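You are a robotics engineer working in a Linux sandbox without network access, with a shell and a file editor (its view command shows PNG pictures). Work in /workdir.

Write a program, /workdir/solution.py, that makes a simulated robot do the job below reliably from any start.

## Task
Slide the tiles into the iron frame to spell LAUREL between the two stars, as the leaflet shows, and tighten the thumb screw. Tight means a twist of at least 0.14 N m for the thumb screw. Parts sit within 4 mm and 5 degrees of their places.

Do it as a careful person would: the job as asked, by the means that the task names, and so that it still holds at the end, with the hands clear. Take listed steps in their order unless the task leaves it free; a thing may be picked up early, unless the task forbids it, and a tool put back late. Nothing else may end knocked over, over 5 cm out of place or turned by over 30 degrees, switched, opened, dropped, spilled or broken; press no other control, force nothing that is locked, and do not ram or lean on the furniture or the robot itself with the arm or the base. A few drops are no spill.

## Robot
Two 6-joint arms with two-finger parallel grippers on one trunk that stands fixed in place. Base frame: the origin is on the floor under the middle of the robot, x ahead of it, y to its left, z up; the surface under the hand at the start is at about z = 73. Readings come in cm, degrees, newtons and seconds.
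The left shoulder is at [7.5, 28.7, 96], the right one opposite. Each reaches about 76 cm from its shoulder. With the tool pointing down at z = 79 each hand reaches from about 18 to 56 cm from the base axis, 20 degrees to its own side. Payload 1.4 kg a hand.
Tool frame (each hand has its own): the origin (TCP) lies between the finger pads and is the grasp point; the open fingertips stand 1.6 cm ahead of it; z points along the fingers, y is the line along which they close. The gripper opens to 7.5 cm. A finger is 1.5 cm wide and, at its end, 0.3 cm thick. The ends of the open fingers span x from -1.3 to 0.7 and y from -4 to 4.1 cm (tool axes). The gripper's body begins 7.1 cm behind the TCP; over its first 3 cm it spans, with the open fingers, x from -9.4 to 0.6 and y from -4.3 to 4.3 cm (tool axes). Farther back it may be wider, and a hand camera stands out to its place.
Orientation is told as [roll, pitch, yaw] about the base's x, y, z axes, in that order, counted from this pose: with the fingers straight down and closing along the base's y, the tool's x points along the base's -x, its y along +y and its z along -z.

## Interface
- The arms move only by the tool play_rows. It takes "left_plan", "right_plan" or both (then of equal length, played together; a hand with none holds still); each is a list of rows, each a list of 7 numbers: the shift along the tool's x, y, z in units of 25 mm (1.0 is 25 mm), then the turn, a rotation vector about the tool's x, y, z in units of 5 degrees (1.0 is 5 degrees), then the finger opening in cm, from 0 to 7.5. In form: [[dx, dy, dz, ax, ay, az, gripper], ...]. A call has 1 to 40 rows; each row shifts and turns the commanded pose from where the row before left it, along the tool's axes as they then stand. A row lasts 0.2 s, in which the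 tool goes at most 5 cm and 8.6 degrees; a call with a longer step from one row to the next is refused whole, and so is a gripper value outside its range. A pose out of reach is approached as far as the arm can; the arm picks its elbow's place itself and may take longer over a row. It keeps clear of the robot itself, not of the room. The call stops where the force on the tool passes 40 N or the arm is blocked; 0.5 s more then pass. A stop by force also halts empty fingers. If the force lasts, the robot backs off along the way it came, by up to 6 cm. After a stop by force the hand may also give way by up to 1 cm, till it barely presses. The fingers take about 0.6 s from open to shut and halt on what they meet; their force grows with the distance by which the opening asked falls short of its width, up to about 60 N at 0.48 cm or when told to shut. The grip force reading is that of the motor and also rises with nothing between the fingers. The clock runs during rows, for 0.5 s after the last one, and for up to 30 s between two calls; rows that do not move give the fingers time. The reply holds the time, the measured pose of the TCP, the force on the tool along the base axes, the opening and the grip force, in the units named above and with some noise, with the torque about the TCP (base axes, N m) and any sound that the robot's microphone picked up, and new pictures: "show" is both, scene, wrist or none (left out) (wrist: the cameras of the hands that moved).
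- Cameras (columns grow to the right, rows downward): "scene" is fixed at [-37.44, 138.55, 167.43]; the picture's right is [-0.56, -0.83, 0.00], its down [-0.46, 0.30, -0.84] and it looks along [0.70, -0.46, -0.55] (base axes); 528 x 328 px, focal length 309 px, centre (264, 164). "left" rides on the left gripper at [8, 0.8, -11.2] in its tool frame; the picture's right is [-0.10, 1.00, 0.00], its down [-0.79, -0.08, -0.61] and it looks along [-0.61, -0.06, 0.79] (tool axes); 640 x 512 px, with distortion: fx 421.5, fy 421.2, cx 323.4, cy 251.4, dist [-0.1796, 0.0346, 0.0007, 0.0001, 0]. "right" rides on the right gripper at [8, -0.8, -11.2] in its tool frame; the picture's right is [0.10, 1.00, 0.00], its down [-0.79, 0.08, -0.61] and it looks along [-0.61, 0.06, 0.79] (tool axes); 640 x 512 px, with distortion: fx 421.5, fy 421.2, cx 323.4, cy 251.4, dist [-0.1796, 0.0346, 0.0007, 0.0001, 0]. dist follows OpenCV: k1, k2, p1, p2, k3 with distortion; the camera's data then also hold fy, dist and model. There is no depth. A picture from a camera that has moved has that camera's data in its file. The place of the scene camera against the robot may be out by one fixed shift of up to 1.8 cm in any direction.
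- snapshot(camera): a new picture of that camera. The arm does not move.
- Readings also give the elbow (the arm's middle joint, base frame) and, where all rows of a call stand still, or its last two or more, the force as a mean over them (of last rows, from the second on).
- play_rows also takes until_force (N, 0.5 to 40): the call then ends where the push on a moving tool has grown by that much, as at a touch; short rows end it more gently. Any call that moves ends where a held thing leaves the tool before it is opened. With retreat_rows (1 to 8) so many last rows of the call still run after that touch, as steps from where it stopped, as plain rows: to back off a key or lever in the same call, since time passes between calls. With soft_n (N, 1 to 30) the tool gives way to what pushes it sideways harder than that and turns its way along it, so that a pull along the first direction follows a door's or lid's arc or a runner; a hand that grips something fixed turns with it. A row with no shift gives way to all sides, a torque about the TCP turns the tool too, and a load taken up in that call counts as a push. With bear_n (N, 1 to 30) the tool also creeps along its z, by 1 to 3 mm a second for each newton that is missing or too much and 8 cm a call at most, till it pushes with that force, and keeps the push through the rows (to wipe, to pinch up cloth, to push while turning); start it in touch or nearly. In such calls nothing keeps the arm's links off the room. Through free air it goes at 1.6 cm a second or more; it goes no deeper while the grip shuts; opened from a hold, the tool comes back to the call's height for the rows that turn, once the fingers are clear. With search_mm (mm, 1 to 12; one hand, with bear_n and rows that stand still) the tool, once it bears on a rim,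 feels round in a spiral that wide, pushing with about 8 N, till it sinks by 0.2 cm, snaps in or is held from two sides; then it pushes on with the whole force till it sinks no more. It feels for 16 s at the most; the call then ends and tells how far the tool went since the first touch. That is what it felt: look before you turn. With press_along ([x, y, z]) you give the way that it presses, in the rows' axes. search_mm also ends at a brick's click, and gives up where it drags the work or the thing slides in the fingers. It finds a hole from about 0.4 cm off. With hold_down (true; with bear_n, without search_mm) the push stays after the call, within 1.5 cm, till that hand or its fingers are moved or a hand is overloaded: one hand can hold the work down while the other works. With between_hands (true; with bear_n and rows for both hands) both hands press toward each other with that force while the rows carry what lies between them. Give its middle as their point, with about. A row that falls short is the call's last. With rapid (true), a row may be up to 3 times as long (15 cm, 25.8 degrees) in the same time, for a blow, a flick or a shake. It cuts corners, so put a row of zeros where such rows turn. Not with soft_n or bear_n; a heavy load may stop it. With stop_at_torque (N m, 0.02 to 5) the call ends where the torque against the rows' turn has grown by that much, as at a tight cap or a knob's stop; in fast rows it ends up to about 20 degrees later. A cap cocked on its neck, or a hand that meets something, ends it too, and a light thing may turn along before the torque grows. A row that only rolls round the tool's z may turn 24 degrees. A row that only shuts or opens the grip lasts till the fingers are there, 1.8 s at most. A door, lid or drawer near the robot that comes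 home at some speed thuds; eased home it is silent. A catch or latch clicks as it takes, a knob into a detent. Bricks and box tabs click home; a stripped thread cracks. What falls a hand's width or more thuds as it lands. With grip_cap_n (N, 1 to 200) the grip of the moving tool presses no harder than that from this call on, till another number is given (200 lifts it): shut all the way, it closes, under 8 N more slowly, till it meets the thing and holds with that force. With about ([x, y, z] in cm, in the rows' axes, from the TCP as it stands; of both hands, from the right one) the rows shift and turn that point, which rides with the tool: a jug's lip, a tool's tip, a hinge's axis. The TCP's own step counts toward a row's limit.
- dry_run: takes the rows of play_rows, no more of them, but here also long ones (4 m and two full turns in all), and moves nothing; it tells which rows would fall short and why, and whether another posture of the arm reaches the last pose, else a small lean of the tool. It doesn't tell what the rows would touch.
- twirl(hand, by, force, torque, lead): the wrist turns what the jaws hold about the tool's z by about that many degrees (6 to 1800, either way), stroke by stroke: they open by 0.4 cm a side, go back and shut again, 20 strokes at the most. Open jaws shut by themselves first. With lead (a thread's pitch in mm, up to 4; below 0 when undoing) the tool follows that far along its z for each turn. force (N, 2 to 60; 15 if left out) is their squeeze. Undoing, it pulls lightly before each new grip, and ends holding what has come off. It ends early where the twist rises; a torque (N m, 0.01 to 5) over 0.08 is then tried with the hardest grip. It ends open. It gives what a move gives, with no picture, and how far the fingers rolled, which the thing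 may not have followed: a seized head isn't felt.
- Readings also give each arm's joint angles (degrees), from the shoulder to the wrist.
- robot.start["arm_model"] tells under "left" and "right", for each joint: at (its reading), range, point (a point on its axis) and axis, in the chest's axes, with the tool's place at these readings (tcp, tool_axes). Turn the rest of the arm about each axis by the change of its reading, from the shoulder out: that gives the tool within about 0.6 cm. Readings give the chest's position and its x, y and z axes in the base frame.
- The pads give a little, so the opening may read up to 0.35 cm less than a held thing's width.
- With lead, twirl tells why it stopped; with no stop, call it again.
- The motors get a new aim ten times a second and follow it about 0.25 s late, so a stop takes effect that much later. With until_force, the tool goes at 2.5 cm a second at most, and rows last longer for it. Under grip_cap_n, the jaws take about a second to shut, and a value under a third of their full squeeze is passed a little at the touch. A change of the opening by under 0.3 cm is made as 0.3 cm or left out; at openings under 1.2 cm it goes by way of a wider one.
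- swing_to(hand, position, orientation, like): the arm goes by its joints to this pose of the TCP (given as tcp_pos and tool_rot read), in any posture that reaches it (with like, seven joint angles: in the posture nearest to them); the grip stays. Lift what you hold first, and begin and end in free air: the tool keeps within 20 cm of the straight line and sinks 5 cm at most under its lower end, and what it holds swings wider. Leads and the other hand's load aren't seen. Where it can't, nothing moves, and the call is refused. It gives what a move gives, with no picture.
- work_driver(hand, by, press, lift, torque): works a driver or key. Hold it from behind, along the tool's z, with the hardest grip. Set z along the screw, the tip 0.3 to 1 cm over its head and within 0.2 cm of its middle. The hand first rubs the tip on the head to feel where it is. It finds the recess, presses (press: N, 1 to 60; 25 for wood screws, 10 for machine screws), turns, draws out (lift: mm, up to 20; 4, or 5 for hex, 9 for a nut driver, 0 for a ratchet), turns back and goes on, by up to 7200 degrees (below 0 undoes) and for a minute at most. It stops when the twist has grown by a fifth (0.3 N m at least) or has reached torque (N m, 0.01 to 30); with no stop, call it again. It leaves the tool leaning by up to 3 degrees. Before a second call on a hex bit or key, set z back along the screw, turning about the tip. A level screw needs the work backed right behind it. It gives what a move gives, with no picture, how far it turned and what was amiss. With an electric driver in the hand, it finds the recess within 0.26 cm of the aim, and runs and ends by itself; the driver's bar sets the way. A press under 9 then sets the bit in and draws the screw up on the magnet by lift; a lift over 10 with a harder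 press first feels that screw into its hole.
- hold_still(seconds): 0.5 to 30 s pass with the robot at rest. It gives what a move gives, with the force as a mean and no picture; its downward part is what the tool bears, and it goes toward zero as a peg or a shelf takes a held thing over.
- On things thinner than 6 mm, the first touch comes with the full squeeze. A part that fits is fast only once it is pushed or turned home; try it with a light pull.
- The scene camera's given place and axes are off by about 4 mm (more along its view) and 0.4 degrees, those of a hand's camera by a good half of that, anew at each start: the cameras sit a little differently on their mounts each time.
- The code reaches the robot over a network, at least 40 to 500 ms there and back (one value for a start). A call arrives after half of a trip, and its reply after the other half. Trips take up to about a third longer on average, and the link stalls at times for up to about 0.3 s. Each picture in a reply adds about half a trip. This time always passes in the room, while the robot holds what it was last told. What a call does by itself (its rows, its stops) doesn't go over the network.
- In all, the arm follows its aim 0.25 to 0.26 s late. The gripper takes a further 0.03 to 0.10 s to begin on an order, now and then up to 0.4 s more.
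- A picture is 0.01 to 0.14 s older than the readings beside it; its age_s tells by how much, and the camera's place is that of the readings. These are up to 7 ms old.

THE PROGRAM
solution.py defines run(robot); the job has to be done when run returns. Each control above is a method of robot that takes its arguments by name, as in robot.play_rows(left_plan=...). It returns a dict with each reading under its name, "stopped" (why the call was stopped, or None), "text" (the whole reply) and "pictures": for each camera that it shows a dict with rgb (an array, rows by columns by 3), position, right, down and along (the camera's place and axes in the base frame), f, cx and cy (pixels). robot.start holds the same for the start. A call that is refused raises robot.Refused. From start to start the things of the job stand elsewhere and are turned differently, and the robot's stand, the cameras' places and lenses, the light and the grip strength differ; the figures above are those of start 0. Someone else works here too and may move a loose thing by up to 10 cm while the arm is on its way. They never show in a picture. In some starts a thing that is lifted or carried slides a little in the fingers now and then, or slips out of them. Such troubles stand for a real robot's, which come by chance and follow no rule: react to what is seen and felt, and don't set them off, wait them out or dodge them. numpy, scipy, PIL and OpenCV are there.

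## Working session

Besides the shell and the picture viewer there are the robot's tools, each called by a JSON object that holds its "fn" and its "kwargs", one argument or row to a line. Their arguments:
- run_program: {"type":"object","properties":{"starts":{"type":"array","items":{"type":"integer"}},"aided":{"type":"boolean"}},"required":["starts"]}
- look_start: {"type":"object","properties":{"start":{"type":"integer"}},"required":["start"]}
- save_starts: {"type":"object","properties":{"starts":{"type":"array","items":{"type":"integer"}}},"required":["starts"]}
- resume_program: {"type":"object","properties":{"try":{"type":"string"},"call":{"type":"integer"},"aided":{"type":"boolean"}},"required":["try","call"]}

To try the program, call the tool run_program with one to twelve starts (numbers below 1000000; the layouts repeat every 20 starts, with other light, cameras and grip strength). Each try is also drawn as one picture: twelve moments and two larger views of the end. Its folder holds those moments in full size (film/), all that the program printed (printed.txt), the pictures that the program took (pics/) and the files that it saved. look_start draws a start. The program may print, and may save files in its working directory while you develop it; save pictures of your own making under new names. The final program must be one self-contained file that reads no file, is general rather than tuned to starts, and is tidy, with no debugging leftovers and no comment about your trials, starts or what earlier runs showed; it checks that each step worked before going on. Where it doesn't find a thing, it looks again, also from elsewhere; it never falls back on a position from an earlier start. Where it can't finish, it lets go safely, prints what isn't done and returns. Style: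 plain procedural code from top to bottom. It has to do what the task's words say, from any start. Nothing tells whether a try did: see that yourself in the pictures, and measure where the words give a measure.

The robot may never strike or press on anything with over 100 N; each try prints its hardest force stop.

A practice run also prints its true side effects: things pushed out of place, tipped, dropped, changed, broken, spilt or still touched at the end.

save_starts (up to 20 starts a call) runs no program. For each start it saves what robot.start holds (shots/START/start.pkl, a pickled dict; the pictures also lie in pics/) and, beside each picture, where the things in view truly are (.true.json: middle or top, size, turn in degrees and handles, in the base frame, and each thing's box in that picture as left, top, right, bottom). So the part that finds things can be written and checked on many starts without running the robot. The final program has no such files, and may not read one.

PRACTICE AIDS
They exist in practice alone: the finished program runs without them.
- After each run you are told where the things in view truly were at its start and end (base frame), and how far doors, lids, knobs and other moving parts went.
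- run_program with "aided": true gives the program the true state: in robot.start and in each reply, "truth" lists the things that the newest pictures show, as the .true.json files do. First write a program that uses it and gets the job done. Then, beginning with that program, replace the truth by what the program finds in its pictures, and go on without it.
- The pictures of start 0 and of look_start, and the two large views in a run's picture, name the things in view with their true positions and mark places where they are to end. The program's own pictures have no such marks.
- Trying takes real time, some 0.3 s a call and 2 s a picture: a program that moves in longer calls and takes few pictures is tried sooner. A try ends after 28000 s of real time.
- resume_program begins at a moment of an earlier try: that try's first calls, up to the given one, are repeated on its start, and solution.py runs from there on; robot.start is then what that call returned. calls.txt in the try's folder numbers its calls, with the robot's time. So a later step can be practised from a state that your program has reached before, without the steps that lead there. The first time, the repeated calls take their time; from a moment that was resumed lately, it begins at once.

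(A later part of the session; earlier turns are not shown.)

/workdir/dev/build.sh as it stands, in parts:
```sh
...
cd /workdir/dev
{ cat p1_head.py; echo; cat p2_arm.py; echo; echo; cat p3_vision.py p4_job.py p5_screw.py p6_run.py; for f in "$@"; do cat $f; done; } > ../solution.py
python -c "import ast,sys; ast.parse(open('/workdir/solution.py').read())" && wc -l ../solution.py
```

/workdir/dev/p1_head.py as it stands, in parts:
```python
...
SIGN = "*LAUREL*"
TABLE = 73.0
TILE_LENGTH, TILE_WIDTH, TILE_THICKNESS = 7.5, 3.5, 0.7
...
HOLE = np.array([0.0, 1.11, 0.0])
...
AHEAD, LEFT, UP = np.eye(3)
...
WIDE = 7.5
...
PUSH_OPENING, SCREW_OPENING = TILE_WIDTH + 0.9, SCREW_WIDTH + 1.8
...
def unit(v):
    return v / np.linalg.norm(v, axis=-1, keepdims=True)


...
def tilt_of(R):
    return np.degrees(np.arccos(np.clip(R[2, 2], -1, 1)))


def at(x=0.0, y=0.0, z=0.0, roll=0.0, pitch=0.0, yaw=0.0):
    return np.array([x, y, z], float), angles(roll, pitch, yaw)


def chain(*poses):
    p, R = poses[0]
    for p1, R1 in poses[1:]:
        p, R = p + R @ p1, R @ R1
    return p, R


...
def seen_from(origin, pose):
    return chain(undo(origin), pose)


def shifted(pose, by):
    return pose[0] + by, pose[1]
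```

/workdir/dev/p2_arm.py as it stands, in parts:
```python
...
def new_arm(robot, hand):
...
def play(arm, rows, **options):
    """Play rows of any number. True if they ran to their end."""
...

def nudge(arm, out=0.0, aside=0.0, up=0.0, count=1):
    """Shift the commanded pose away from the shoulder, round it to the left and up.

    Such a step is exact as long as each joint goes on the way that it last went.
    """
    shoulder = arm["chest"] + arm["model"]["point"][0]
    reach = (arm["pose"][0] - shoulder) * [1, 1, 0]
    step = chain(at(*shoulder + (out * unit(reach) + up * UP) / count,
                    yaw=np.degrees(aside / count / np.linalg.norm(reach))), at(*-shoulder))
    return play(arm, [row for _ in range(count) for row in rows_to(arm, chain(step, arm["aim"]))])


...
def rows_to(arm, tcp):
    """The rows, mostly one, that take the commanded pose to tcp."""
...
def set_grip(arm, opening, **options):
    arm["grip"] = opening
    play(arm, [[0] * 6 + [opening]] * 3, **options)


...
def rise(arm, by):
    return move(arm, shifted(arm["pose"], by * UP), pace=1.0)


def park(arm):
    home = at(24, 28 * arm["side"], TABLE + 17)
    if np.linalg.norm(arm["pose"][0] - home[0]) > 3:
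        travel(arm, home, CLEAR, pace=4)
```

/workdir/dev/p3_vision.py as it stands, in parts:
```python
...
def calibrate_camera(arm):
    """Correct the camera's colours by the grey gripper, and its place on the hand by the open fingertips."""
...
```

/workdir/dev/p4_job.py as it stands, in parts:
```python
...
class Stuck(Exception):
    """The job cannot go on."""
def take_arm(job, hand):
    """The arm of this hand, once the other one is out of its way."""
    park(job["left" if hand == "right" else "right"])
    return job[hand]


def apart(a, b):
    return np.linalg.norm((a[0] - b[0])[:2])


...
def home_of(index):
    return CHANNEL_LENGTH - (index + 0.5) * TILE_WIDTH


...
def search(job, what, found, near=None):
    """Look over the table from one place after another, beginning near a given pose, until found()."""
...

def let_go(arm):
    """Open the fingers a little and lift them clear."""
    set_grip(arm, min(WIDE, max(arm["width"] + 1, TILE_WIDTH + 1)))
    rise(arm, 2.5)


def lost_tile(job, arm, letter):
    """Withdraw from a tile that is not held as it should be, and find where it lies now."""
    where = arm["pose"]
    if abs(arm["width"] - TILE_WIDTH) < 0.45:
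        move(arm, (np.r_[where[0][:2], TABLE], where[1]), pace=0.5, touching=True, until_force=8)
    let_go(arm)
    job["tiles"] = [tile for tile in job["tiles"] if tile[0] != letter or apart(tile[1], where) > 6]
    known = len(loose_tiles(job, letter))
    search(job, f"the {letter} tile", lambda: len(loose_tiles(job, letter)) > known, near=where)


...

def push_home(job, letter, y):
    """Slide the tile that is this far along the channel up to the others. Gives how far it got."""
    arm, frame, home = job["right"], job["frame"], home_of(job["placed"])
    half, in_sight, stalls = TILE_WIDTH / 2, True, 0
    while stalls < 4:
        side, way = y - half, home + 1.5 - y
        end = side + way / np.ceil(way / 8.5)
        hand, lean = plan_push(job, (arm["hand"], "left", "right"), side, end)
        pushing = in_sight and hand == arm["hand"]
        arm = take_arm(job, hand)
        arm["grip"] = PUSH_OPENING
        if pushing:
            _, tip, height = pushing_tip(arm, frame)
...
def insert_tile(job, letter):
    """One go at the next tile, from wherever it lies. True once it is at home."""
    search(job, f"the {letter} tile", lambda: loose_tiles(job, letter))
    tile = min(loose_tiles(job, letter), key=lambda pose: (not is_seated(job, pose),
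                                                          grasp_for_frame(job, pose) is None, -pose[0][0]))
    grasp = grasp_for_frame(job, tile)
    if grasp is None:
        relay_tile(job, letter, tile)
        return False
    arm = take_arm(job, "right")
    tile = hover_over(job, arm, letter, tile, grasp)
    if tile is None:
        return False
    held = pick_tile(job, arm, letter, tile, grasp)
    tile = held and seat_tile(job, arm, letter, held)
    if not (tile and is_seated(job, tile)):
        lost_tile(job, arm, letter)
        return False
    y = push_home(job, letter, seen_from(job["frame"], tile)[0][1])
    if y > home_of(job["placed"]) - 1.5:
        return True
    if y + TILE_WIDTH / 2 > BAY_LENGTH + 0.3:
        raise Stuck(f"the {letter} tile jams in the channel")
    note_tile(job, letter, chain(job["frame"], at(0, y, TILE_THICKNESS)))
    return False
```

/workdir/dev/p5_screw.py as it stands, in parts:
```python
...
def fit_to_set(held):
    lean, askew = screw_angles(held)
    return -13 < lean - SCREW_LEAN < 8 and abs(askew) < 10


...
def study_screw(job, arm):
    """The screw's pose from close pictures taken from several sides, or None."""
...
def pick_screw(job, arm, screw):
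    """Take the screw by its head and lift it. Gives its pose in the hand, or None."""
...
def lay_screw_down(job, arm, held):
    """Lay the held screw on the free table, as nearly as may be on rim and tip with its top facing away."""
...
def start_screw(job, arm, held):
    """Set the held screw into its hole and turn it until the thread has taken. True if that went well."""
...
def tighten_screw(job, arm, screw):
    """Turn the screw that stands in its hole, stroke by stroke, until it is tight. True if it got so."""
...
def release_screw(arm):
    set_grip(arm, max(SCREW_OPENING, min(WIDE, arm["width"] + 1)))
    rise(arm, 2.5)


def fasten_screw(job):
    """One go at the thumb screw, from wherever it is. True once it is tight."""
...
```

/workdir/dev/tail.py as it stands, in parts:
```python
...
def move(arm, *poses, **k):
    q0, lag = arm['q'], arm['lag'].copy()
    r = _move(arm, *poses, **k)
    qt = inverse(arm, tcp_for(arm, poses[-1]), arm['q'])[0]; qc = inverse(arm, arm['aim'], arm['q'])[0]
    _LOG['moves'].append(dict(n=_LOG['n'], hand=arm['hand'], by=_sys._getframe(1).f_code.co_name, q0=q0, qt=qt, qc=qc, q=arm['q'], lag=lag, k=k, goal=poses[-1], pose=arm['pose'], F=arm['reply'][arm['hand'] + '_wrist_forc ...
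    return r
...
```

```bash
cd /workdir/dev && cat p5_screw.py p6_run.py; cat tail.py resume.py /tmp/common.py /tmp/x.py
```

```text
# ---------------------------------------------------------------- the thumb screw

def bearing(arm, place):
    """The direction from the shoulder to this place, in degrees."""
    x, y, _ = place - arm["chest"] - arm["model"]["point"][0]
    return np.degrees(np.arctan2(y, x))


def hand_on(place, yaw, lean, depth=0.4):
    """The hand's pose with a screw head at this place between its fingertips."""
    return chain(at(*place, pitch=-lean, yaw=yaw), at(-0.5, 0, -depth))


def screw_angles(screw):
    """By how many degrees a screw, given in the hand's axes, leans forward and sideways."""
    x, y, z = screw[1][:, 2]
    return np.degrees(np.arctan2(x, z)), np.degrees(np.arcsin(y))


def fit_to_set(held):
    lean, askew = screw_angles(held)
    return -13 < lean - SCREW_LEAN < 8 and abs(askew) < 10


def cheapest_pose(job, place, cost):
    """Of the hand's poses on a screw head at this place that are free and in reach, the one of least cost."""
    arm, body = job["right"], np.array([[x, y, z] for x, z in ((-9.1, 11.5), (10, 8.7)) for y in (-4.3, 4.3)])
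    ahead = bearing(arm, place)
    poses = [(hand_on(place, ahead + aside, lean), aside) for aside in range(-120, 121, 6) for lean in range(-36, 49, 4)]
    for pose, _ in sorted(poses, key=lambda choice: cost(choice[0]) + 0.05 * abs(choice[1])):
        x, _, z = (pose[0] + body @ pose[1].T).T
        over_work = x > job["frame"][0][0] - 9
        if (z > TABLE + np.where(over_work, 4.2, 1.8)).all() and in_reach(arm, pose, backed_off(pose)):
            return pose
    raise Stuck("the thumb screw lies out of reach")


def plan_screw_grasp(job, screw):
    """A grasp across the head: fit for setting the screw, or else for laying it down nearer to that."""
    def cost(pose):
        held = seen_from(pose, screw)
        lean, askew = screw_angles(held)
        regrasp = 20 + max(0, abs(lean - 6) - 90) + 0.1 * abs(tilt_of(pose[1]) - 15)
        tips = [seen_from(job["frame"], chain(pose, at(0.5, side * SCREW_OPENING / 2)))[0] for side in (-1, 1)]
        on_frame = any(abs(x) < 5 and -0.8 < y < CHANNEL_LENGTH + 1.3 and z < 0.6 for x, y, z in tips)
        return (abs(lean - SCREW_LEAN) if fit_to_set(held) else regrasp) + 3 * abs(askew) + 100 * on_frame
    return cheapest_pose(job, screw[0], cost)


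def study_screw(job, arm):
    """The screw's pose from close pictures taken from several sides, or None."""
    place, screw, votes = job["screw"][0], None, np.zeros(len(SCREW_POSES))
    arm["grip"] = WIDE
    for aside in (50, -50, 0):
        above = np.maximum(place, (TABLE + 2.5) * UP - 1000 * (1 - UP))
        poses = [backed_off(hand_on(above, bearing(arm, place) + aside, lean), 4.5) for lean in (35, 20, 5)]
        pose = next((pose for pose in poses if in_reach(arm, pose)), None)
        if pose:
            travel(arm, pose, CLEAR)
            screw = find_screw(look(arm), place, votes) or screw
            if screw is None:
                return None
            place = screw[0]
    return screw


def grip_screw(arm, screw, grasp):
    """Bring the open fingers by sight to this grasp on the screw and shut them. Gives the screw's pose, or None."""
    for _ in range(4):
        seen = fit_screw(look(arm), screw, 24, 2.0)
        if seen:
            screw, grasp = (seen[0], screw[1]), shifted(grasp, seen[0] - screw[0])
        if np.abs(arm["pose"][0] - grasp[0]).max() < 0.25:
            break
        move(arm, grasp, pace=1.0, touching=True)
    set_grip(arm, 0, grip_cap_n=SCREW_SQUEEZE)
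    return screw if abs(arm["width"] - SCREW_WIDTH) < 0.6 else None


def pick_screw(job, arm, screw):
    """Take the screw by its head and lift it. Gives its pose in the hand, or None."""
    grasp = plan_screw_grasp(job, screw)
    arm["grip"] = SCREW_OPENING
    travel(arm, backed_off(grasp, 3), CLEAR)
    screw = grip_screw(arm, screw, grasp)
    if screw is None:
        return None
    held = seen_from(arm["pose"], screw)
    held = at(*held[0] * [1, 0, 1], pitch=screw_angles(held)[0])
    rise(arm, max(2.0, CARRY + 0.7 - arm["pose"][0][2]))
    screw = fit_screw(look(arm), chain(arm["pose"], held), 16, 8.0, held=True)
    return seen_from(arm["pose"], screw) if screw else held


def lay_screw_down(job, arm, held):
    """Lay the held screw on the free table, as nearly as may be on rim and tip with its top facing away."""
    x, y = job["frame"][0][0] - 13.5, -22
    facing = angles(yaw=bearing(arm, np.array([x, y, TABLE])))[:, 0]

    def cost(pose):
        R = pose[1] @ held[1]
        return abs(tilt_of(R) - SCREW_REST) + 10 * (1 - unit(R[:, 2] * [1, 1, 0] + 1e-9) @ facing)

    R = cheapest_pose(job, np.array([x, y, TABLE + 1.3]), cost)[1] @ held[1]
    job["screw"] = np.array([x, y, TABLE - (np.vstack(screw_parts()) @ R[2]).min()]), R
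    goal = chain(job["screw"], undo(held))
    if travel(arm, shifted(goal, 1.2 * UP), CARRY, pace=2.0):
        move(arm, shifted(goal, -0.3 * UP), pace=0.5, touching=True)


def hole_of(arm, site):
    """The hole's pose, with x away from the shoulder."""
    place = chain(site["star"], site["hole"])[0]
    return at(*place, yaw=bearing(arm, place))


def over_hole(arm, site, place):
    """The hand's pose with the screw upright and its tip at this place from the hole."""
    return chain(hole_of(arm, site), at(*place), at(z=SCREW_LENGTH), undo(site["held"]))


def measure_site(arm, site):
    """Bring the poses of held screw, last star and hole up to date. Gives the tip's place from the hole, or None."""
    view = look(arm)
    screw = fit_screw(view, chain(arm["pose"], site["held"]), 16, 8.0, held=True)
    if screw is None:
        return None
    site["held"], tip = seen_from(arm["pose"], screw), chain(screw, at(z=-SCREW_LENGTH))
    for part in screw_parts():
        hide(view, screw, part, 1)
    star, share, count = fit(view, site["star"], tile_shape, 24, 1.0)
    if share < 0.6 or count < 35:
        return None
    site["star"] = at(*star[0], yaw=angles_of(star[1])[2])
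    if seen_from(hole_of(arm, site), tip)[0][1] < -0.5:
        hole = find_hole(view, chain(site["star"], site["hole"]))
        site["hole"] = seen_from(site["star"], hole) if hole else site["hole"]
    return seen_from(hole_of(arm, site), tip)[0]


def feel_for_hole(arm, site, tip):
    """Step the tip in from the side, then down and outward over the floor. True once it has sunk in."""
    presses = 0
    for _ in range(16):
        x, y, z = tip
        if z < -0.07 and np.hypot(x, y) < 0.5:
            return True
        if x > 0.4 or y > 0.35:
            return False
        if y < -0.12:
            nudge(arm, aside=-0.7 * y)
        else:
            nudge(arm, out=0.15 * (z < 0.15), up=-0.2 * (presses < 4))
            presses += z < 0.15
        tip = measure_site(arm, site)
        if tip is None:
            return False
    return False


def start_screw(job, arm, held):
    """Set the held screw into its hole and turn it until the thread has taken. True if that went well."""
    last = home_of(len(SIGN) - 1)
    site = dict(held=held, star=chain(job["frame"], at(0, last, TILE_THICKNESS)),
                hole=at(*HOLE - [0, last, TILE_THICKNESS]))
    aloft, hover, error = np.array([-0.2, -1.2, 1.5]), np.array([-0.2, -0.5, 0.4]), np.array([0.0, 0.0, -0.25])
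    if not travel(arm, over_hole(arm, site, aloft), CARRY, pace=2.0):
        return False
    for _ in range(6):
        if measure_site(arm, site) is None or not fit_to_set(site["held"]):
            return False
        way = [aloft, [*(hover - error)[:2], aloft[2]], hover - error]
        move(arm, *(over_hole(arm, site, place) for place in way), pace=0.6)
        tip = measure_site(arm, site)
        if tip is None:
            return False
        error = error + 0.7 * (tip - hover)
        if np.abs(tip - hover).max() < 0.3 and feel_for_hole(arm, site, tip):
            down = (FLIP @ arm["pose"][1].T @ -UP).tolist()
            spin(arm, chain(arm["pose"], site["held"])[0], 90, step=4, bear_n=4, press_along=down)
            reset_aim(arm)
            job["screw"] = at(*chain(arm["pose"], site["held"])[0])
            return abs(arm["width"] - SCREW_WIDTH) < 0.3
        if not move(arm, shifted(arm["pose"], UP), over_hole(arm, site, aloft), pace=0.6, touching=True):
            return False
    return False


def twist_reading(arm):
    return arm["reply"][arm["hand"] + "_torque"][2]


def tighten_screw(job, arm, screw):
    """Turn the screw that stands in its hole, stroke by stroke, until it is tight. True if it got so."""
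    ahead = bearing(arm, screw[0])
    yaws = [ahead + aside for aside in range(90, -91, -10) if in_reach(arm, hand_on(screw[0], ahead + aside, 10))]
    if len(yaws) < 3:
        raise Stuck("the screw hole is out of reach")
    friction = []
    arm["grip"] = SCREW_OPENING
    travel(arm, backed_off(hand_on(screw[0], yaws[0], 10), 2.5), CARRY + 1, pace=2.0)
    for _ in range(round(SCREW_TURNS * 360 / (yaws[0] - yaws[-1]))):
        screw = grip_screw(arm, screw, hand_on(screw[0], yaws[0], 10, 0.1))
        if screw is None:
            return False
        if spin(arm, screw[0], yaws[0] - yaws[-1], stop_at_torque=0.15):
            friction.append(twist_reading(arm))
        else:
            twists = []
            while len(twists) < 12 and angles_of(arm["pose"][1])[2] > yaws[-1]:
                spin(arm, screw[0], 3, step=1)
                twists.append(twist_reading(arm) - np.clip(np.median(friction or [0.05]), 0, 0.1))
                if sum(twists[-3:]) / 3 > TWIST:
                    return True
        set_grip(arm, SCREW_OPENING)
        spin(arm, screw[0], angles_of(arm["pose"][1])[2] - yaws[0], step=8)
    return False


def release_screw(arm):
    set_grip(arm, max(SCREW_OPENING, min(WIDE, arm["width"] + 1)))
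    rise(arm, 2.5)


def fasten_screw(job):
    """One go at the thumb screw, from wherever it is. True once it is tight."""
    search(job, "the thumb screw", lambda: job["screw"], near=job["right"]["pose"])
    arm = take_arm(job, "right")
    screw = study_screw(job, arm)
    job["screw"] = None
    if screw is None:
        return False
    if tilt_of(screw[1]) < 15 and apart(screw, chain(job["frame"], at(*HOLE))) < 1.2 and not job["spins_free"]:
        job["screw"] = at(*screw[0])
    else:
        held = pick_screw(job, arm, screw)
        if not (held and fit_to_set(held) and start_screw(job, arm, held)):
            if held and arm["width"] > 1:
                lay_screw_down(job, arm, held)
            release_screw(arm)
            return False
        release_screw(arm)
    job["spins_free"] = not tighten_screw(job, arm, job["screw"])
    release_screw(arm)
    return not job["spins_free"]


# ---------------------------------------------------------------- the job

def prepare(job):
    for hand in ("left", "right"):
        park(job[hand])
        calibrate_camera(job[hand])
    search(job, "the frame", lambda: job["frame"] and job["left"]["levelled"] and job["right"]["levelled"])


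def run(robot):
    job = dict(left=new_arm(robot, "left"), right=new_arm(robot, "right"), tiles=[], frame=None, screw=None, placed=0)
    try:
        prepare(job)
        for letter in SIGN:
            if not any(insert_tile(job, letter) for _ in range(8)):
                raise Stuck(f"the {letter} tile does not go in")
            job["placed"] += 1
    except (Stuck, robot.Refused) as trouble:
        print("Not finished:", trouble)
    park(job["right"])
    park(job["left"])


# ================================================================ development harness
import pickle as _pickle, time as _time, sys as _sys, traceback as _tb
np.set_printoptions(precision=2, suppress=True, linewidth=200)
_LOG = dict(views=[], n=0, t=0, truth=None)
def _f(pose): return 'None' if not pose else '(%.2f %.2f %.2f | %.1f %.1f %.1f)' % (*pose[0], *angles_of(pose[1]))
def _say(*a): print('[%d %.0fs]' % (_LOG['n'], _LOG['t']), *a)
class _Proxy:
    def __init__(s, r): s._r = r; s.start = r.start; s.Refused = r.Refused
    def __getattr__(s, name):
        def call(**k):
            _LOG['n'] += 1
            if _LOG['n'] > _LOG.get('limit', 9999): raise KeyError('limit')
            try: r = getattr(s._r, name)(**k)
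            except s.Refused as e:
                _say('REFUSED', name, e); raise
            _LOG['t'] = r.get('t', _LOG['t']); _LOG['last'] = r
            _LOG.setdefault('calls', []).append((_LOG['n'], name, k, {a: b for a, b in r.items() if a != 'pictures'}))
            if r.get('truth'): _LOG['truth'] = r['truth']
            extra = [l for l in r['text'].split('\n') if not l.startswith(('left_', 'right_', 'chest', 't:', 'truth', 'pictures', 'right joints', 'left joints', 'stopped'))]
            if r.get('stopped') or 'out of reach' in r['text'] or name in ('twirl',) or any('sound' in l or 'heard' in l for l in extra) or _LOG['n'] < 0: _say('REPLY', name, r.get('stopped'), ' / '.join(extra)[:500])
            return r
        return call
_look = look
def look(arm):
    v = _look(arm)
    _LOG['views'].append(dict(n=_LOG['n'], hand=arm['hand'], pose=arm['pose'], tint=arm['tint'], mount=arm['mount'], width=arm['width'], by=_sys._getframe(1).f_code.co_name,
        lens={k: x for k, x in _LOG['last']['pictures'][arm['hand']].items() if k != 'rgb'}, truth=_LOG['truth'], frame=_LOG.get('job', {}).get('frame'), fits=[]))
    return v
_fit = fit
def fit(view, guess, shape, search=10, slack=5.0):
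    r = _fit(view, guess, shape, search, slack)
    if _LOG['views']: _LOG['views'][-1]['fits'].append((shape.__name__, guess, search, slack, r))
    return r
def _trace(name, show):
    f = globals()[name]
    def g(*a, **k):
        r = f(*a, **k)
        t = show(r, *a, **k)
        if t: _say(name, t)
        return r
    globals()[name] = g
def _rel(p): return _f(seen_from(_LOG['job']['frame'], p)) if p else 'None'
def _lastfit(): 
    f = _LOG['views'][-1]['fits']; return ' '.join('%s:%.2f/%d' % (x[0][0], x[4][1], x[4][2]) for x in f[-4:])
def _mt(r, view, letter, guess):
    arm = _LOG['job'][_LOG['views'][-1]['hand']]
    return '%s %s hand-in-tile %s in-frame %s w %.2f F %s %s' % (_LOG['views'][-1]['by'], letter, _f(r and seen_from(r, arm['pose'])), _rel(r), arm['width'], arm['reply'][arm['hand'] + '_wrist_force'], _lastfit())
_trace('measure_tile', _mt)
_trace('measure_frame', lambda r, job, view, tile: None if r else 'FAILED ' + _lastfit())
_trace('measure_channel', lambda r, view, frame, letter, low, expected, high: '%s y %s exp %.2f tip %s frame %s %s' % (_LOG['views'][-1]['hand'], r[1] and round(r[1], 2), expected, pushing_tip(_LOG['job'][_LOG['views'][-1]['hand']], r[0]), _f(r[0]), _lastfit()))
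_trace('calibrate_camera', lambda r, arm: '%s %s %s' % (r, arm['mount'][0], arm['tint']))
_trace('scan', lambda r, job, arm: '%s bend %s tiles %s frame %s screw %s' % (arm['hand'], np.degrees(turn_of(arm['bend'])), ' '.join('%s(%.1f %.1f %.1f %.0f)' % (l, *p[0], angles_of(p[1])[2]) for l, p in job['tiles']), _f(job['frame']), job['screw'] and job['screw'][0]))
_trace('insert_tile', lambda r, job, letter: '%s -> %s' % (letter, r))
def tr(name='thumb screw'):
    return ' '.join('T%s t%s y%s' % (t['centre'], t['tilt'], t['yaw']) for t in (_LOG['truth'] or []) if t['name'] == name)
def _ax(s): return 'None' if not s else '%s tilt %.0f head %.0f' % (s[0], tilt_of(s[1]), np.degrees(np.arctan2(s[1][1, 2], s[1][0, 2])))
_trace('measure_site', lambda r, arm, site: 'tip %s held %s hole %s Fz %s %s %s' % (r, _f(site['held']), site['hole'][0][:2], arm['reply']['right_wrist_force'][2], _lastfit(), tr()))
_trace('find_screw', lambda r, view, near, votes=0.0: '%s %s %s %s' % (_ax(r), '' if np.isscalar(votes) else ' '.join('%s:%.2f' % (SCREW_POSES[i][:2], votes[i]) for i in np.argsort(-votes)[:4]), _lastfit(), tr()))
_trace('fit_screw', lambda r, view, guess, search, slack, held=False: _LOG['views'][-1]['by'] not in ('measure_site', 'scan', 'study_screw') and '%s %s in hand %s w %.2f %s %s' % (_LOG['views'][-1]['by'], _ax(r), r and '%s %s' % (seen_from(_LOG['job']['right']['pose'], r)[0], np.round(screw_angles(seen_from(_LOG['job']['right']['pose'], r)))), _LOG['job']['right']['width'], _lastfit(), tr()))
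_trace('cheapest_pose', lambda r, job, place, cost: '%s cost %.0f' % (_f(r), cost(r)))
_trace('grip_screw', lambda r, arm, screw, grasp: 'w %.2f grip %s' % (arm['width'], arm['reply']['right_grip_force']))
_trace('spin', lambda r, arm, point, by, step=6, **k: '%.0f %s yaw %.0f torque %s F %s %s' % (by, r, angles_of(arm['pose'][1])[2], arm['reply']['right_torque'], arm['reply']['right_wrist_force'], tr()))
for _n in ('feel_for_hole', 'start_screw', 'tighten_screw', 'fasten_screw'): _trace(_n, lambda r, *a: '-> %s' % r)
_lost = lost_tile
def lost_tile(job, arm, letter):
    _say('LOST', letter, 'w', arm['width']); return _lost(job, arm, letter)
_LOG['moves'] = []
_move = move
def move(arm, *poses, **k):
    q0, lag = arm['q'], arm['lag'].copy()
    r = _move(arm, *poses, **k)
    qt = inverse(arm, tcp_for(arm, poses[-1]), arm['q'])[0]; qc = inverse(arm, arm['aim'], arm['q'])[0]
    _LOG['moves'].append(dict(n=_LOG['n'], hand=arm['hand'], by=_sys._getframe(1).f_code.co_name, q0=q0, qt=qt, qc=qc, q=arm['q'], lag=lag, k=k, goal=poses[-1], pose=arm['pose'], F=arm['reply'][arm['hand'] + '_wrist_force'], done=r))
    return r
_prepare = prepare
def prepare(job):
    _LOG['job'] = job; return _prepare(job)
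_run = run
def run(robot):
    try:
        (globals().get('experiment') or _run)(_Proxy(robot))
    except KeyError as e:
        print('KeyError', e, '' if 'limit' in str(e) else _tb.format_exc())
    except Exception:
        print('EXCEPTION', _tb.format_exc())
    _say('END')
    _pickle.dump(_LOG['moves'], open('moves.pkl', 'wb'))
    _pickle.dump(_LOG['calls'], open('calls.pkl', 'wb'))
    _pickle.dump(_LOG['views'], open('views.pkl', 'wb'))
def resumed(robot, run):
    job = _pickle.load(open('/workdir/runs/%s/job.pkl' % run, 'rb'))
    for h in ('left', 'right'):
        job[h].setdefault('tint', np.array({'0': [1.04, 1, .96], '1': [1.02, 1, .98], '12': [1.07, 1.02, .91]}.get(run.split('start')[1], [1, 1, 1]))); job[h]['robot'] = robot; take_readings(job[h], robot.start)
    _LOG['job'] = job
    return job
def say_text(r):
    print('   ', ' / '.join(l for l in r['text'].split('\n') if not l.startswith(('left_', 'chest', 'truth', 'pictures', 'right_elbow', 'right_joint', 'right joints')))[:700])
def save(job, **more):
    _pickle.dump({k: ({a: b for a, b in v.items() if a != 'robot'} if k in ('left', 'right') else v) for k, v in dict(job, **more).items()}, open('job.pkl', 'wb'))
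def which(robot):
    y = [t['centre'][1] for t in robot.start['truth'] if t['name'] == 'iron frame']
    return {6: 0, 11: 1, 1: 12}[min((6, 11, 1), key=lambda c: abs(c - y[0]))]
def experiment(robot):
    st = which(robot)
    job = resumed(robot, '014_start%d' % st)
    job['screw'] = at(65.5, {0: 6, 1: 11, 12: 1}[st] - 25.3, 76); job['spins_free'] = False
    for _ in range(8):
        if fasten_screw(job): break
        save(job)
    park(job['right']); park(job['left'])
```

View /workdir/start0/pics/000_scene.png

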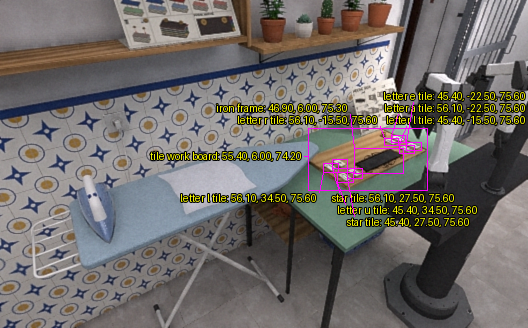

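```bash
cd /workdir && ls runs | tail -40; ls runs/030*; cat runs/030*/printed.txt | cut -c1-260 | head -150
```

```text
002_start0
003_start0
004_start0
004_start1
004_start12
005_start0
006_start0
007_start0
007_start1
008_start0
009_start0
010_start0
011_start1
012_start0
012_start1
013_start0
014_start0
014_start1
014_start12
015_start0
016_start12
017_start12
018_start12
019_start12
020_start12
021_start12
022_start12
023_start12
024_start12
025_start12
026_start12
027_start12
028_start0
029_start12
030_start12
calls.pkl
calls.txt
film
film.png
moves.pkl
pics
printed.txt
solution.py
views.pkl
[2 485s] find_screw [ 64.32 -24.36  76.52] tilt 4 head 66 (0, 0):5.54 (51, 210):5.19 (70, 54):5.17 (51, 270):5.17 s:0.84/75 T[64.4, -24.0, 76.1] t0 y-90.0
[4 493s] find_screw [ 64.62 -24.07  77.19] tilt 2 head -64 (0, 0):10.80 (25, 192):10.04 (51, 180):9.99 (25, 216):9.96 s:0.79/71 T[64.4, -24.0, 76.1] t0 y-90.0
[6 498s] find_screw [ 64.57 -24.25  77.03] tilt 2 head 41 (0, 0):15.97 (25, 192):14.85 (51, 180):14.82 (51, 210):14.80 s:0.79/70 T[64.4, -24.0, 76.1] t0 y-90.0
[6 498s] cheapest_pose (64.41 -24.39 76.43 | 0.0 -32.0 41.6) cost 2
[8 502s] fit_screw grip_screw [ 64.38 -24.31  76.61] tilt 4 head 51 in hand [ 0.23  0.12 -2.94] [36.  0.] w 4.51 s:0.83/74 T[64.4, -24.0, 76.1] t0 y-90.0
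[10 504s] fit_screw grip_screw [ 64.25 -23.97  76.62] tilt 3 head 63 in hand [0.83 0.47 0.33] [35.  1.] w 4.51 s:0.78/73 T[64.4, -24.0, 76.1] t0 y-90.0
[12 506s] fit_screw grip_screw [ 64.32 -24.    76.71] tilt 3 head 54 in hand [0.84 0.04 0.45] [35.  1.] w 4.51 s:0.78/70 T[64.4, -24.0, 76.1] t0 y-90.0
[13 507s] grip_screw w 2.67 grip 51.0
[15 509s] fit_screw pick_screw [ 64.16 -24.14  78.5 ] tilt 3 head 37 in hand [0.85 0.02 0.32] [34.  0.] w 2.67 s:0.84/77 T[64.1, -24.0, 78.0] t1 y-90.0
[17 513s] measure_site tip [-0.5  -1.45  1.33] held (0.80 0.02 0.20 | -0.8 34.1 0.0) hole [-0.06 -2.55] Fz -1.8 s:0.85/77 t:0.97/87 T[47.1, -14.6, 77.6] t1 y-110.0
[19 516s] measure_site tip [-0.48 -0.65  0.23] held (0.78 0.02 0.21 | -0.5 33.8 0.0) hole [-0.06 -2.46] Fz 0.2 s:0.87/80 t:0.97/70 T[46.8, -13.8, 76.5] t1 y-110.0
[21 517s] measure_site tip [-0.34 -0.59  0.08] held (0.83 0.02 0.15 | -0.5 33.7 0.0) hole [-0.12 -2.43] Fz 0.3 s:0.90/83 t:0.97/67 T[46.8, -13.7, 76.4] t1 y-110.0
[23 518s] measure_site tip [-0.28 -0.    0.12] held (0.78 0.02 0.21 | -0.5 34.1 0.0) hole [-0.12 -2.43] Fz 1.0 s:0.82/75 t:0.97/63 T[46.7, -13.1, 76.4] t1 y-109.0
[25 519s] measure_site tip [-0.28 -0.01  0.12] held (0.80 0.01 0.19 | -0.5 34.1 0.0) hole [-0.12 -2.43] Fz 2.5 s:0.88/80 t:1.00/66 T[46.7, -13.1, 76.4] t1 y-109.0
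[27 520s] measure_site tip [-0.2  -0.    0.12] held (0.80 0.01 0.18 | -0.3 33.9 0.0) hole [-0.12 -2.43] Fz 3.7 s:0.84/76 t:1.00/66 T[46.7, -13.1, 76.4] t2 y-109.0
[29 521s] measure_site tip [ 0.09  0.14 -0.05] held (0.80 0.02 0.05 | 3.7 39.3 0.2) hole [-0.12 -2.43] Fz 5.4 s:0.86/82 t:0.97/66 T[46.9, -13.1, 76.3] t5 y-110.0
[31 522s] measure_site tip [ 0.13  0.12 -0.07] held (0.87 0.02 0.00 | 3.0 39.1 0.2) hole [-0.12 -2.43] Fz 6.8 s:0.74/70 t:0.97/66 T[46.9, -13.1, 76.3] t5 y-110.0
[33 523s] measure_site tip [ 0.06  0.1  -0.04] held (0.83 0.02 0.05 | 2.4 38.7 0.2) hole [-0.12 -2.43] Fz 7.7 s:0.83/78 t:0.99/67 T[46.9, -13.1, 76.3] t5 y-110.0
[35 524s] measure_site tip [ 0.07  0.08 -0.04] held (0.86 0.01 0.02 | 2.4 38.7 0.2) hole [-0.12 -2.43] Fz 8.0 s:0.87/83 t:0.97/67 T[46.9, -13.1, 76.3] t5 y-110.0
[37 525s] measure_site tip [-0.    0.09 -0.02] held (0.82 0.02 0.09 | 2.1 38.9 0.2) hole [-0.12 -2.43] Fz 9.0 s:0.84/79 t:0.97/66 T[46.9, -13.1, 76.3] t5 y-110.0
[39 526s] measure_site tip [ 0.07  0.09 -0.04] held (0.85 0.02 0.05 | 1.9 38.7 0.2) hole [-0.12 -2.43] Fz 6.8 s:0.84/80 t:0.96/65 T[46.9, -13.1, 76.3] t5 y-110.0
[41 527s] measure_site tip [-0.08  0.05  0.02] held (0.82 0.02 0.11 | 1.2 39.1 0.2) hole [-0.12 -2.43] Fz 8.7 s:0.85/81 t:0.97/66 T[46.9, -13.1, 76.3] t5 y-110.0
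[43 528s] measure_site tip [-0.06  0.06  0.01] held (0.83 0.02 0.10 | 1.4 39.1 0.2) hole [-0.12 -2.43] Fz 9.6 s:0.90/86 t:0.96/65 T[47.0, -13.1, 76.3] t5 y-110.0
[45 529s] measure_site tip [-0.09  0.03  0.02] held (0.82 0.02 0.13 | 0.3 39.3 0.2) hole [-0.12 -2.43] Fz 8.9 s:0.89/85 t:1.00/68 T[47.0, -13.1, 76.3] t6 y-110.0
[47 530s] measure_site tip [-0.08  0.04  0.02] held (0.83 0.02 0.12 | 0.7 39.2 0.2) hole [-0.12 -2.43] Fz 10.3 s:0.87/83 t:1.00/68 T[47.0, -13.1, 76.3] t6 y-110.0
[49 531s] measure_site tip [ 0.01  0.06 -0.02] held (0.87 0.02 0.07 | 0.9 38.9 0.2) hole [-0.12 -2.43] Fz 11.2 s:0.86/81 t:0.97/67 T[47.0, -13.1, 76.3] t6 y-110.0
[51 532s] measure_site tip [ 0.04  0.06 -0.04] held (0.88 0.02 0.07 | 0.6 38.8 0.2) hole [-0.12 -2.43] Fz 10.4 s:0.89/84 t:0.97/67 T[47.0, -13.1, 76.3] t6 y-110.0
[51 532s] feel_for_hole -> False
[53 535s] measure_site tip [-0.56 -0.87  1.25] held (0.80 0.03 0.18 | 1.0 38.2 0.2) hole [-0.09 -2.4 ] Fz -2.6 s:0.94/88 t:0.99/84 T[46.8, -14.1, 77.6] t1 y-110.0
[55 538s] measure_site tip [-0.13 -0.59  0.48] held (0.84 0.02 0.13 | 0.4 38.5 0.2) hole [-0.09 -2.37] Fz 1.1 s:0.84/79 t:0.96/77 T[47.0, -13.7, 76.8] t1 y-111.0
[57 539s] measure_site tip [-0.17 -0.3   0.45] held (0.81 0.02 0.17 | 0.7 38.3 0.2) hole [-0.09 -2.37] Fz -0.6 s:0.84/80 t:1.00/75 T[46.9, -13.4, 76.8] t1 y-110.0
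[59 540s] measure_site tip [-0.16 -0.1   0.39] held (0.84 0.02 0.13 | 1.0 37.8 0.2) hole [-0.09 -2.37] Fz -0.6 s:0.91/86 t:0.99/70 T[46.8, -13.3, 76.7] t1 y-110.0
[61 541s] measure_site tip [-0.15 -0.04  0.22] held (0.85 0.02 0.12 | 1.0 37.7 0.2) hole [-0.09 -2.37] Fz -0.2 s:0.92/87 t:0.97/67 T[46.7, -13.2, 76.6] t1 y-110.0
[63 542s] measure_site tip [-0.16 -0.    0.07] held (0.82 0.02 0.15 | 0.4 38.3 0.2) hole [-0.09 -2.37] Fz -1.0 s:0.84/80 t:0.96/65 T[46.7, -13.2, 76.4] t1 y-110.0
[65 543s] measure_site tip [ 0.02 -0.12 -0.06] held (0.96 0.02 -0.10 | 0.8 38.8 0.2) hole [-0.09 -2.37] Fz 1.0 s:0.58/55 t:0.97/66 T[46.9, -13.1, 76.2] t0 y-110.0
[67 544s] measure_site tip [ 0.18 -0.08 -0.12] held (1.00 0.03 -0.17 | 0.9 38.1 0.2) hole [-0.09 -2.37] Fz 4.4 s:0.77/72 t:0.93/62 T[46.9, -13.1, 76.2] t0 y-110.0
[67 544s] feel_for_hole -> True
[68 549s] spin 90 True yaw -67 torque [0.14, -0.31, 0.01] F [-4.5, -2.8, 1.8] T[46.9, -13.1, 76.2] t0 y160.0
[69 550s] start_screw -> True
[74 564s] fit_screw grip_screw [ 46.61 -13.33  76.6 ] tilt 3 head 89 in hand [ 0.53  0.54 -2.66] [13. -1.] w 4.46 s:0.78/66 T[46.9, -13.1, 76.2] t0 y160.0
[76 566s] fit_screw grip_screw [ 46.66 -13.3   76.64] tilt 3 head 113 in hand [0.72 0.27 0.1 ] [13. -0.] w 4.46 s:0.68/54 T[46.9, -13.1, 76.2] t0 y160.0
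[78 567s] fit_screw grip_screw [ 46.66 -13.24  76.69] tilt 4 head 110 in hand [0.7  0.24 0.06] [14. -1.] w 4.46 s:0.85/67 T[46.9, -13.1, 76.2] t0 y160.0
[80 568s] fit_screw grip_screw [ 46.7  -13.31  76.74] tilt 3 head 104 in hand [0.52 0.04 0.02] [13. -0.] w 4.46 s:0.87/69 T[46.9, -13.1, 76.2] t0 y160.0
[81 570s] grip_screw w 2.65 grip 50.8
[82 577s] spin 180 True yaw -67 torque [0.03, -0.14, 0.02] F [-3.0, -0.7, 0.5] T[46.9, -13.1, 76.2] t0 y-19.0
[84 584s] spin -180 True yaw 112 torque [-0.01, -0.03, 0.0] F [-1.6, -1.4, -0.5] T[46.9, -13.1, 76.2] t0 y-19.0
[85 584s] fit_screw grip_screw [ 46.66 -13.31  76.68] tilt 2 head 98 in hand [ 0.72  0.01 -0.03] [12. -1.] w 4.46 s:0.74/59 T[46.9, -13.1, 76.2] t0 y-19.0
[86 585s] grip_screw w 2.67 grip 51.0
[87 593s] spin 180 True yaw -68 torque [0.03, -0.09, 0.04] F [-1.1, 0.8, -0.5] T[46.8, -13.1, 76.1] t0 y161.0
[89 599s] spin -180 True yaw 112 torque [0.01, -0.03, -0.03] F [-1.4, -0.3, -0.1] T[46.8, -13.1, 76.1] t0 y161.0
[90 599s] fit_screw grip_screw [ 46.54 -13.25  76.51] tilt 3 head 116 in hand [ 0.76  0.11 -0.88] [13. -0.] w 4.46 s:0.78/63 T[46.8, -13.1, 76.1] t0 y161.0
[92 601s] fit_screw grip_screw [ 46.55 -13.28  76.52] tilt 3 head 114 in hand [0.59 0.19 0.1 ] [13. -0.] w 4.46 s:0.79/63 T[46.8, -13.1, 76.1] t0 y161.0
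[93 602s] grip_screw w 2.67 grip 51.1
[94 609s] spin 180 True yaw -67 torque [-0.1, -0.03, 0.03] F [-1.8, -0.9, 0.6] T[46.9, -13.1, 76.1] t0 y-18.0
[96 616s] spin -180 True yaw 111 torque [0.02, -0.06, 0.01] F [0.4, 1.1, -0.4] T[46.9, -13.1, 76.1] t0 y-17.0
[97 616s] fit_screw grip_screw [ 46.52 -13.13  76.39] tilt 2 head 129 in hand [ 1.1  -0.8   0.64] [11.  2.] w 4.46 s:0.86/54 T[46.9, -13.1, 76.1] t0 y-17.0
[99 617s] fit_screw grip_screw [ 46.62 -13.21  76.51] tilt 4 head 93 in hand [0.43 0.28 0.03] [13. -2.] w 4.46 s:0.81/65 T[46.9, -13.1, 76.1] t0 y-17.0
[100 619s] grip_screw w 2.67 grip 50.6
[101 626s] spin 180 True yaw -67 torque [-0.04, -0.14, 0.07] F [1.9, 1.2, -0.1] T[46.9, -13.1, 76.0] t0 y164.0
[103 632s] spin -179 True yaw 112 torque [0.0, 0.0, -0.04] F [-0.5, -0.2, -0.7] T[46.9, -13.1, 76.0] t0 y164.0
[104 632s] fit_screw grip_screw [ 46.61 -13.25  76.47] tilt 3 head 92 in hand [ 0.32 -0.41 -0.3 ] [14. -0.] w 4.46 s:0.75/60 T[46.9, -13.1, 76.0] t0 y164.0
[106 634s] fit_screw grip_screw [ 46.67 -13.32  76.37] tilt 4 head 86 in hand [0.56 0.08 0.12] [13. -2.] w 4.46 s:0.81/65 T[46.9, -13.1, 76.0] t0 y164.0
[107 635s] grip_screw w 2.67 grip 50.8
[108 642s] spin 180 True yaw -67 torque [-0.01, -0.17, 0.02] F [-0.9, -1.0, 0.2] T[46.9, -13.1, 76.0] t0 y-15.0
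[110 649s] spin -179 True yaw 111 torque [-0.03, 0.04, -0.02] F [1.4, 0.7, -1.1] T[46.9, -13.1, 76.0] t0 y-15.0
[111 649s] fit_screw grip_screw [ 46.63 -13.25  76.38] tilt 4 head 95 in hand [ 0.71 -0.61  0.37] [14.  0.] w 4.46 s:0.75/60 T[46.9, -13.1, 76.0] t0 y-15.0
[113 650s] fit_screw grip_screw [ 46.67 -13.23  76.44] tilt 3 head 86 in hand [ 0.59  0.35 -0.04] [12. -2.] w 4.46 s:0.74/59 T[46.9, -13.1, 76.0] t0 y-15.0
[115 652s] fit_screw grip_screw [ 46.61 -13.25  76.38] tilt 3 head 84 in hand [ 0.52  0.25 -0.06] [13. -2.] w 4.46 s:0.86/69 T[46.9, -13.1, 76.0] t0 y-15.0
[117 653s] fit_screw grip_screw [ 46.71 -13.31  76.46] tilt 2 head 107 in hand [0.5  0.17 0.02] [12. -1.] w 4.46 s:0.67/54 T[46.9, -13.1, 76.0] t0 y-15.0
[118 654s] grip_screw w 2.67 grip 51.0
[119 662s] spin 180 True yaw -67 torque [-0.03, 0.02, 0.05] F [-1.7, -0.1, -0.4] T[46.9, -13.1, 75.9] t0 y165.0
[121 668s] spin -180 True yaw 112 torque [-0.02, 0.0, -0.01] F [-1.7, -0.1, 0.7] T[46.9, -13.1, 75.9] t0 y165.0
[122 668s] fit_screw grip_screw [ 46.56 -13.26  76.24] tilt 3 head 118 in hand [ 0.57 -0.04 -0.33] [14.  1.] w 4.46 s:0.84/67 T[46.9, -13.1, 75.9] t0 y165.0
[124 670s] fit_screw grip_screw [ 46.63 -13.2   76.34] tilt 3 head 105 in hand [ 0.62  0.52 -0.18] [13. -1.] w 4.46 s:0.78/62 T[46.9, -13.1, 75.9] t0 y165.0
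[126 671s] fit_screw grip_screw [ 46.61 -13.26  76.28] tilt 2 head 80 in hand [0.51 0.18 0.06] [12. -1.] w 4.46 s:0.75/61 T[46.9, -13.1, 75.9] t0 y165.0
[127 672s] grip_screw w 2.65 grip 51.2
[128 679s] spin 180 True yaw -67 torque [-0.03, -0.06, 0.1] F [0.6, 0.0, 2.9] T[46.9, -13.1, 75.9] t0 y-14.0
[130 686s] spin -180 True yaw 111 torque [-0.01, -0.05, -0.02] F [-2.3, -1.3, 1.0] T[46.9, -13.1, 75.9] t0 y-14.0
[131 686s] fit_screw grip_screw [ 46.59 -13.22  76.19] tilt 2 head 90 in hand [ 0.62 -0.46  0.21] [13.  0.] w 4.46 s:0.74/59 T[46.9, -13.1, 75.9] t0 y-14.0
[133 687s] fit_screw grip_screw [ 46.65 -13.22  76.31] tilt 3 head 104 in hand [0.59 0.14 0.19] [13. -1.] w 4.46 s:0.81/65 T[46.9, -13.1, 75.9] t0 y-14.0
[134 689s] grip_screw w 2.65 grip 51.3
[135 692s] REPLY play_rows stopped in row 15 (right hand): the torque grew by the amount asked; the commanded pose is now the measured one 
[136 693s] spin 180 False yaw 30 torque [0.02, 0.0, -0.03] F [0.4, 0.4, 1.2] T[46.9, -13.1, 75.8] t0 y-97.0
[137 694s] spin 3 True yaw 29 torque [0.06, 0.04, 0.18] F [0.7, 0.8, 0.3] T[46.8, -13.1, 75.8] t0 y-98.0
[138 696s] spin 3 True yaw 26 torque [0.02, 0.03, 0.24] F [0.6, 0.1, -0.5] T[46.8, -13.1, 75.8] t0 y-101.0
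[139 697s] spin 3 True yaw 23 torque [0.12, 0.06, 0.2] F [1.2, 0.5, 0.5] T[46.8, -13.1, 75.8] t0 y-104.0
[140 698s] spin 3 True yaw 20 torque [-0.12, -0.02, 0.24] F [1.3, -0.1, 0.8] T[46.8, -13.1, 75.8] t0 y-107.0
[141 699s] spin 3 True yaw 17 torque [0.05, 0.04, 0.28] F [0.5, 0.6, 0.2] T[46.8, -13.1, 75.8] t0 y-109.0
[142 700s] spin 3 True yaw 15 torque [0.05, 0.0, 0.41] F [0.1, -0.3, -0.5] T[46.8, -13.1, 75.8] t0 y-110.0
[142 700s] tighten_screw -> True
[144 704s] fasten_screw -> True
[145 707s] END
```

```bash
cd /workdir/dev && cp -r /workdir/dev /tmp/dev_backup_0916 && python - <<'EOF'
import re
def sub(path, old, new, count=1):
    s = open(path).read()
    assert s.count(old) >= 1, (path, old)
    assert count != 1 or s.count(old) == 1, (path, old, s.count(old))
    open(path, 'w').write(s.replace(old, new))

sub('p2_arm.py', '''def nudge(arm, out=0.0, aside=0.0, up=0.0, count=1):''', '''def nudge(arm, out=0.0, aside=0.0, up=0.0):''')
sub('p2_arm.py', '''    step = chain(at(*shoulder + (out * unit(reach) + up * UP) / count,
                    yaw=np.degrees(aside / count / np.linalg.norm(reach))), at(*-shoulder))
    return play(arm, [row for _ in range(count) for row in rows_to(arm, chain(step, arm["aim"]))])
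''', '''    step = at(*shoulder + out * unit(reach) + up * UP, yaw=np.degrees(aside / np.linalg.norm(reach)))
    return play(arm, rows_to(arm, chain(step, at(*-shoulder), arm["aim"])))
''')
sub('p2_arm.py', '''def park(arm):''', '''def let_go(arm):
    """Open the fingers a little and lift them clear."""
    set_grip(arm, min(WIDE, max(arm["width"] + 1, SCREW_OPENING)))
    rise(arm, 2.5)


def set_down(arm):
    """Lower whatever the hand holds until it rests, and let go."""
    if arm["grip"] == 0 and arm["width"] > 1:
        move(arm, shifted(arm["pose"], UP * (TABLE - arm["pose"][0][2])), pace=0.5, touching=True, until_force=8)
    let_go(arm)


def park(arm):''')
sub('p4_job.py', '''def let_go(arm):
    """Open the fingers a little and lift them clear."""
    set_grip(arm, min(WIDE, max(arm["width"] + 1, TILE_WIDTH + 1)))
    rise(arm, 2.5)


''', '')
sub('p4_job.py', '''    if abs(arm["width"] - TILE_WIDTH) < 0.45:
        move(arm, (np.r_[where[0][:2], TABLE], where[1]), pace=0.5, touching=True, until_force=8)
    let_go(arm)
''', '''    set_down(arm)
''')
sub('p4_job.py', '''def push_home(job, letter, y):
    """Slide the tile that is this far along the channel up to the others. Gives how far it got."""
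    arm, frame, home = job["right"], job["frame"], home_of(job["placed"])
    half, in_sight, stalls = TILE_WIDTH / 2, True, 0
''', '''def push_home(job, index, y, in_sight):
    """Slide the tile that is this far along the channel up to the others. Gives how far it got."""
    arm, frame, letter, home = job["right"], job["frame"], SIGN[index], home_of(index)
    half, stalls = TILE_WIDTH / 2, 0
''')
sub('p4_job.py', '''    y = push_home(job, letter, seen_from(job["frame"], tile)[0][1])
''', '''    y = push_home(job, job["placed"], seen_from(job["frame"], tile)[0][1], in_sight=True)
''')

sub('p5_screw.py', '''        above = np.maximum(place, (TABLE + 2.5) * UP - 1000 * (1 - UP))
''', '''        above = np.r_[place[:2], max(place[2], TABLE + 2.5)]
''')
sub('p5_screw.py', '''            place = screw[0]
    return screw
''', '''            place = screw[0]
    return at(*place) if screw and tilt_of(screw[1]) < 12 else screw
''')
sub('p5_screw.py', '''    presses = 0
    for _ in range(16):
        x, y, z = tip
        if z < -0.07 and np.hypot(x, y) < 0.5:
            return True
        if x > 0.4 or y > 0.35:
            return False
        if y < -0.12:
            nudge(arm, aside=-0.7 * y)
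        else:
            nudge(arm, out=0.15 * (z < 0.15), up=-0.2 * (presses < 4))
            presses += z < 0.15
''', '''    touches = 0
    for _ in range(16):
        x, y, z = tip
        if z < -0.07 and np.hypot(x, y) < 0.5:
            return True
        if x > 0.4 or y > 0.35 or touches > 7:
            return False
        if y < -0.12:
            nudge(arm, aside=-0.7 * y)
        elif z > 0.15:
            nudge(arm, out=np.clip(-0.12 - x, 0, 0.15), up=-0.2)
        else:
            nudge(arm, out=0.15, up=-0.2 * (touches < 4))
            touches += 1
''')
sub('p5_screw.py', '''np.array([-0.2, -0.5, 0.4]), np.array([0.0, 0.0, -0.25])''', '''np.array([-0.2, -0.5, 0.5]), np.array([0.0, 0.0, -0.3])''')
sub('p5_screw.py', '''def release_screw(arm):
    set_grip(arm, max(SCREW_OPENING, min(WIDE, arm["width"] + 1)))
    rise(arm, 2.5)


''', '')
s = open('p5_screw.py').read()
i = s.index('def fasten_screw')
s = s[:i] + '''def fasten_screw(job):
    """One go at the thumb screw, from wherever it is. True once it is tight."""
    search(job, "the thumb screw", lambda: job["screw"], near=job["right"]["pose"])
    arm = take_arm(job, "right")
    screw = study_screw(job, arm)
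    job["screw"] = None
    if screw is None:
        return False
    if tilt_of(screw[1]) < 15 and apart(screw, chain(job["frame"], at(*HOLE))) < 1.2 and not job["spins_free"]:
        job["screw"] = screw
    else:
        held = pick_screw(job, arm, screw)
        ready = held and fit_to_set(held)
        if not (ready and start_screw(job, arm, held)):
            still_held = held and arm["width"] > 1
            if still_held:
                lay_screw_down(job, arm, held)
            let_go(arm)
            if ready and still_held:
                push_home(job, len(SIGN) - 1, home_of(len(SIGN) - 1), in_sight=False)
            return False
        let_go(arm)
    job["spins_free"] = not tighten_screw(job, arm, job["screw"])
    let_go(arm)
    return not job["spins_free"]
'''
open('p5_screw.py', 'w').write(s)
open('p6_run.py', 'w').write('''

# ---------------------------------------------------------------- the job

def prepare(job):
    for hand in ("left", "right"):
        park(job[hand])
        calibrate_camera(job[hand])
    search(job, "the frame", lambda: job["frame"] and job["left"]["levelled"] and job["right"]["levelled"])


def withdraw(arm):
    try:
        if arm["grip"] == 0:
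            set_down(arm)
        park(arm)
    except arm["robot"].Refused as refusal:
        print(f"The {arm['hand']} hand cannot withdraw: {refusal}")


def run(robot):
    job = dict(left=new_arm(robot, "left"), right=new_arm(robot, "right"),
               tiles=[], frame=None, screw=None, placed=0, spins_free=False)
    try:
        prepare(job)
        for letter in SIGN:
            if not any(insert_tile(job, letter) for _ in range(8)):
                raise Stuck(f"the {letter} tile does not go in")
            job["placed"] += 1
        if not any(fasten_screw(job) for _ in range(12)):
            raise Stuck("the thumb screw does not go in")
        print("Done: the tiles are in the frame and the thumb screw is tight.")
    except (Stuck, robot.Refused) as trouble:
        print(f"Not done: {trouble}. {job['placed']} of {len(SIGN)} tiles are in, and the thumb screw is not tight.")
    withdraw(job["right"])
    withdraw(job["left"])
''')
EOF
./build.sh tail.py resume.py /tmp/common.py /tmp/x.py
```

```text
1438 ../solution.py
```

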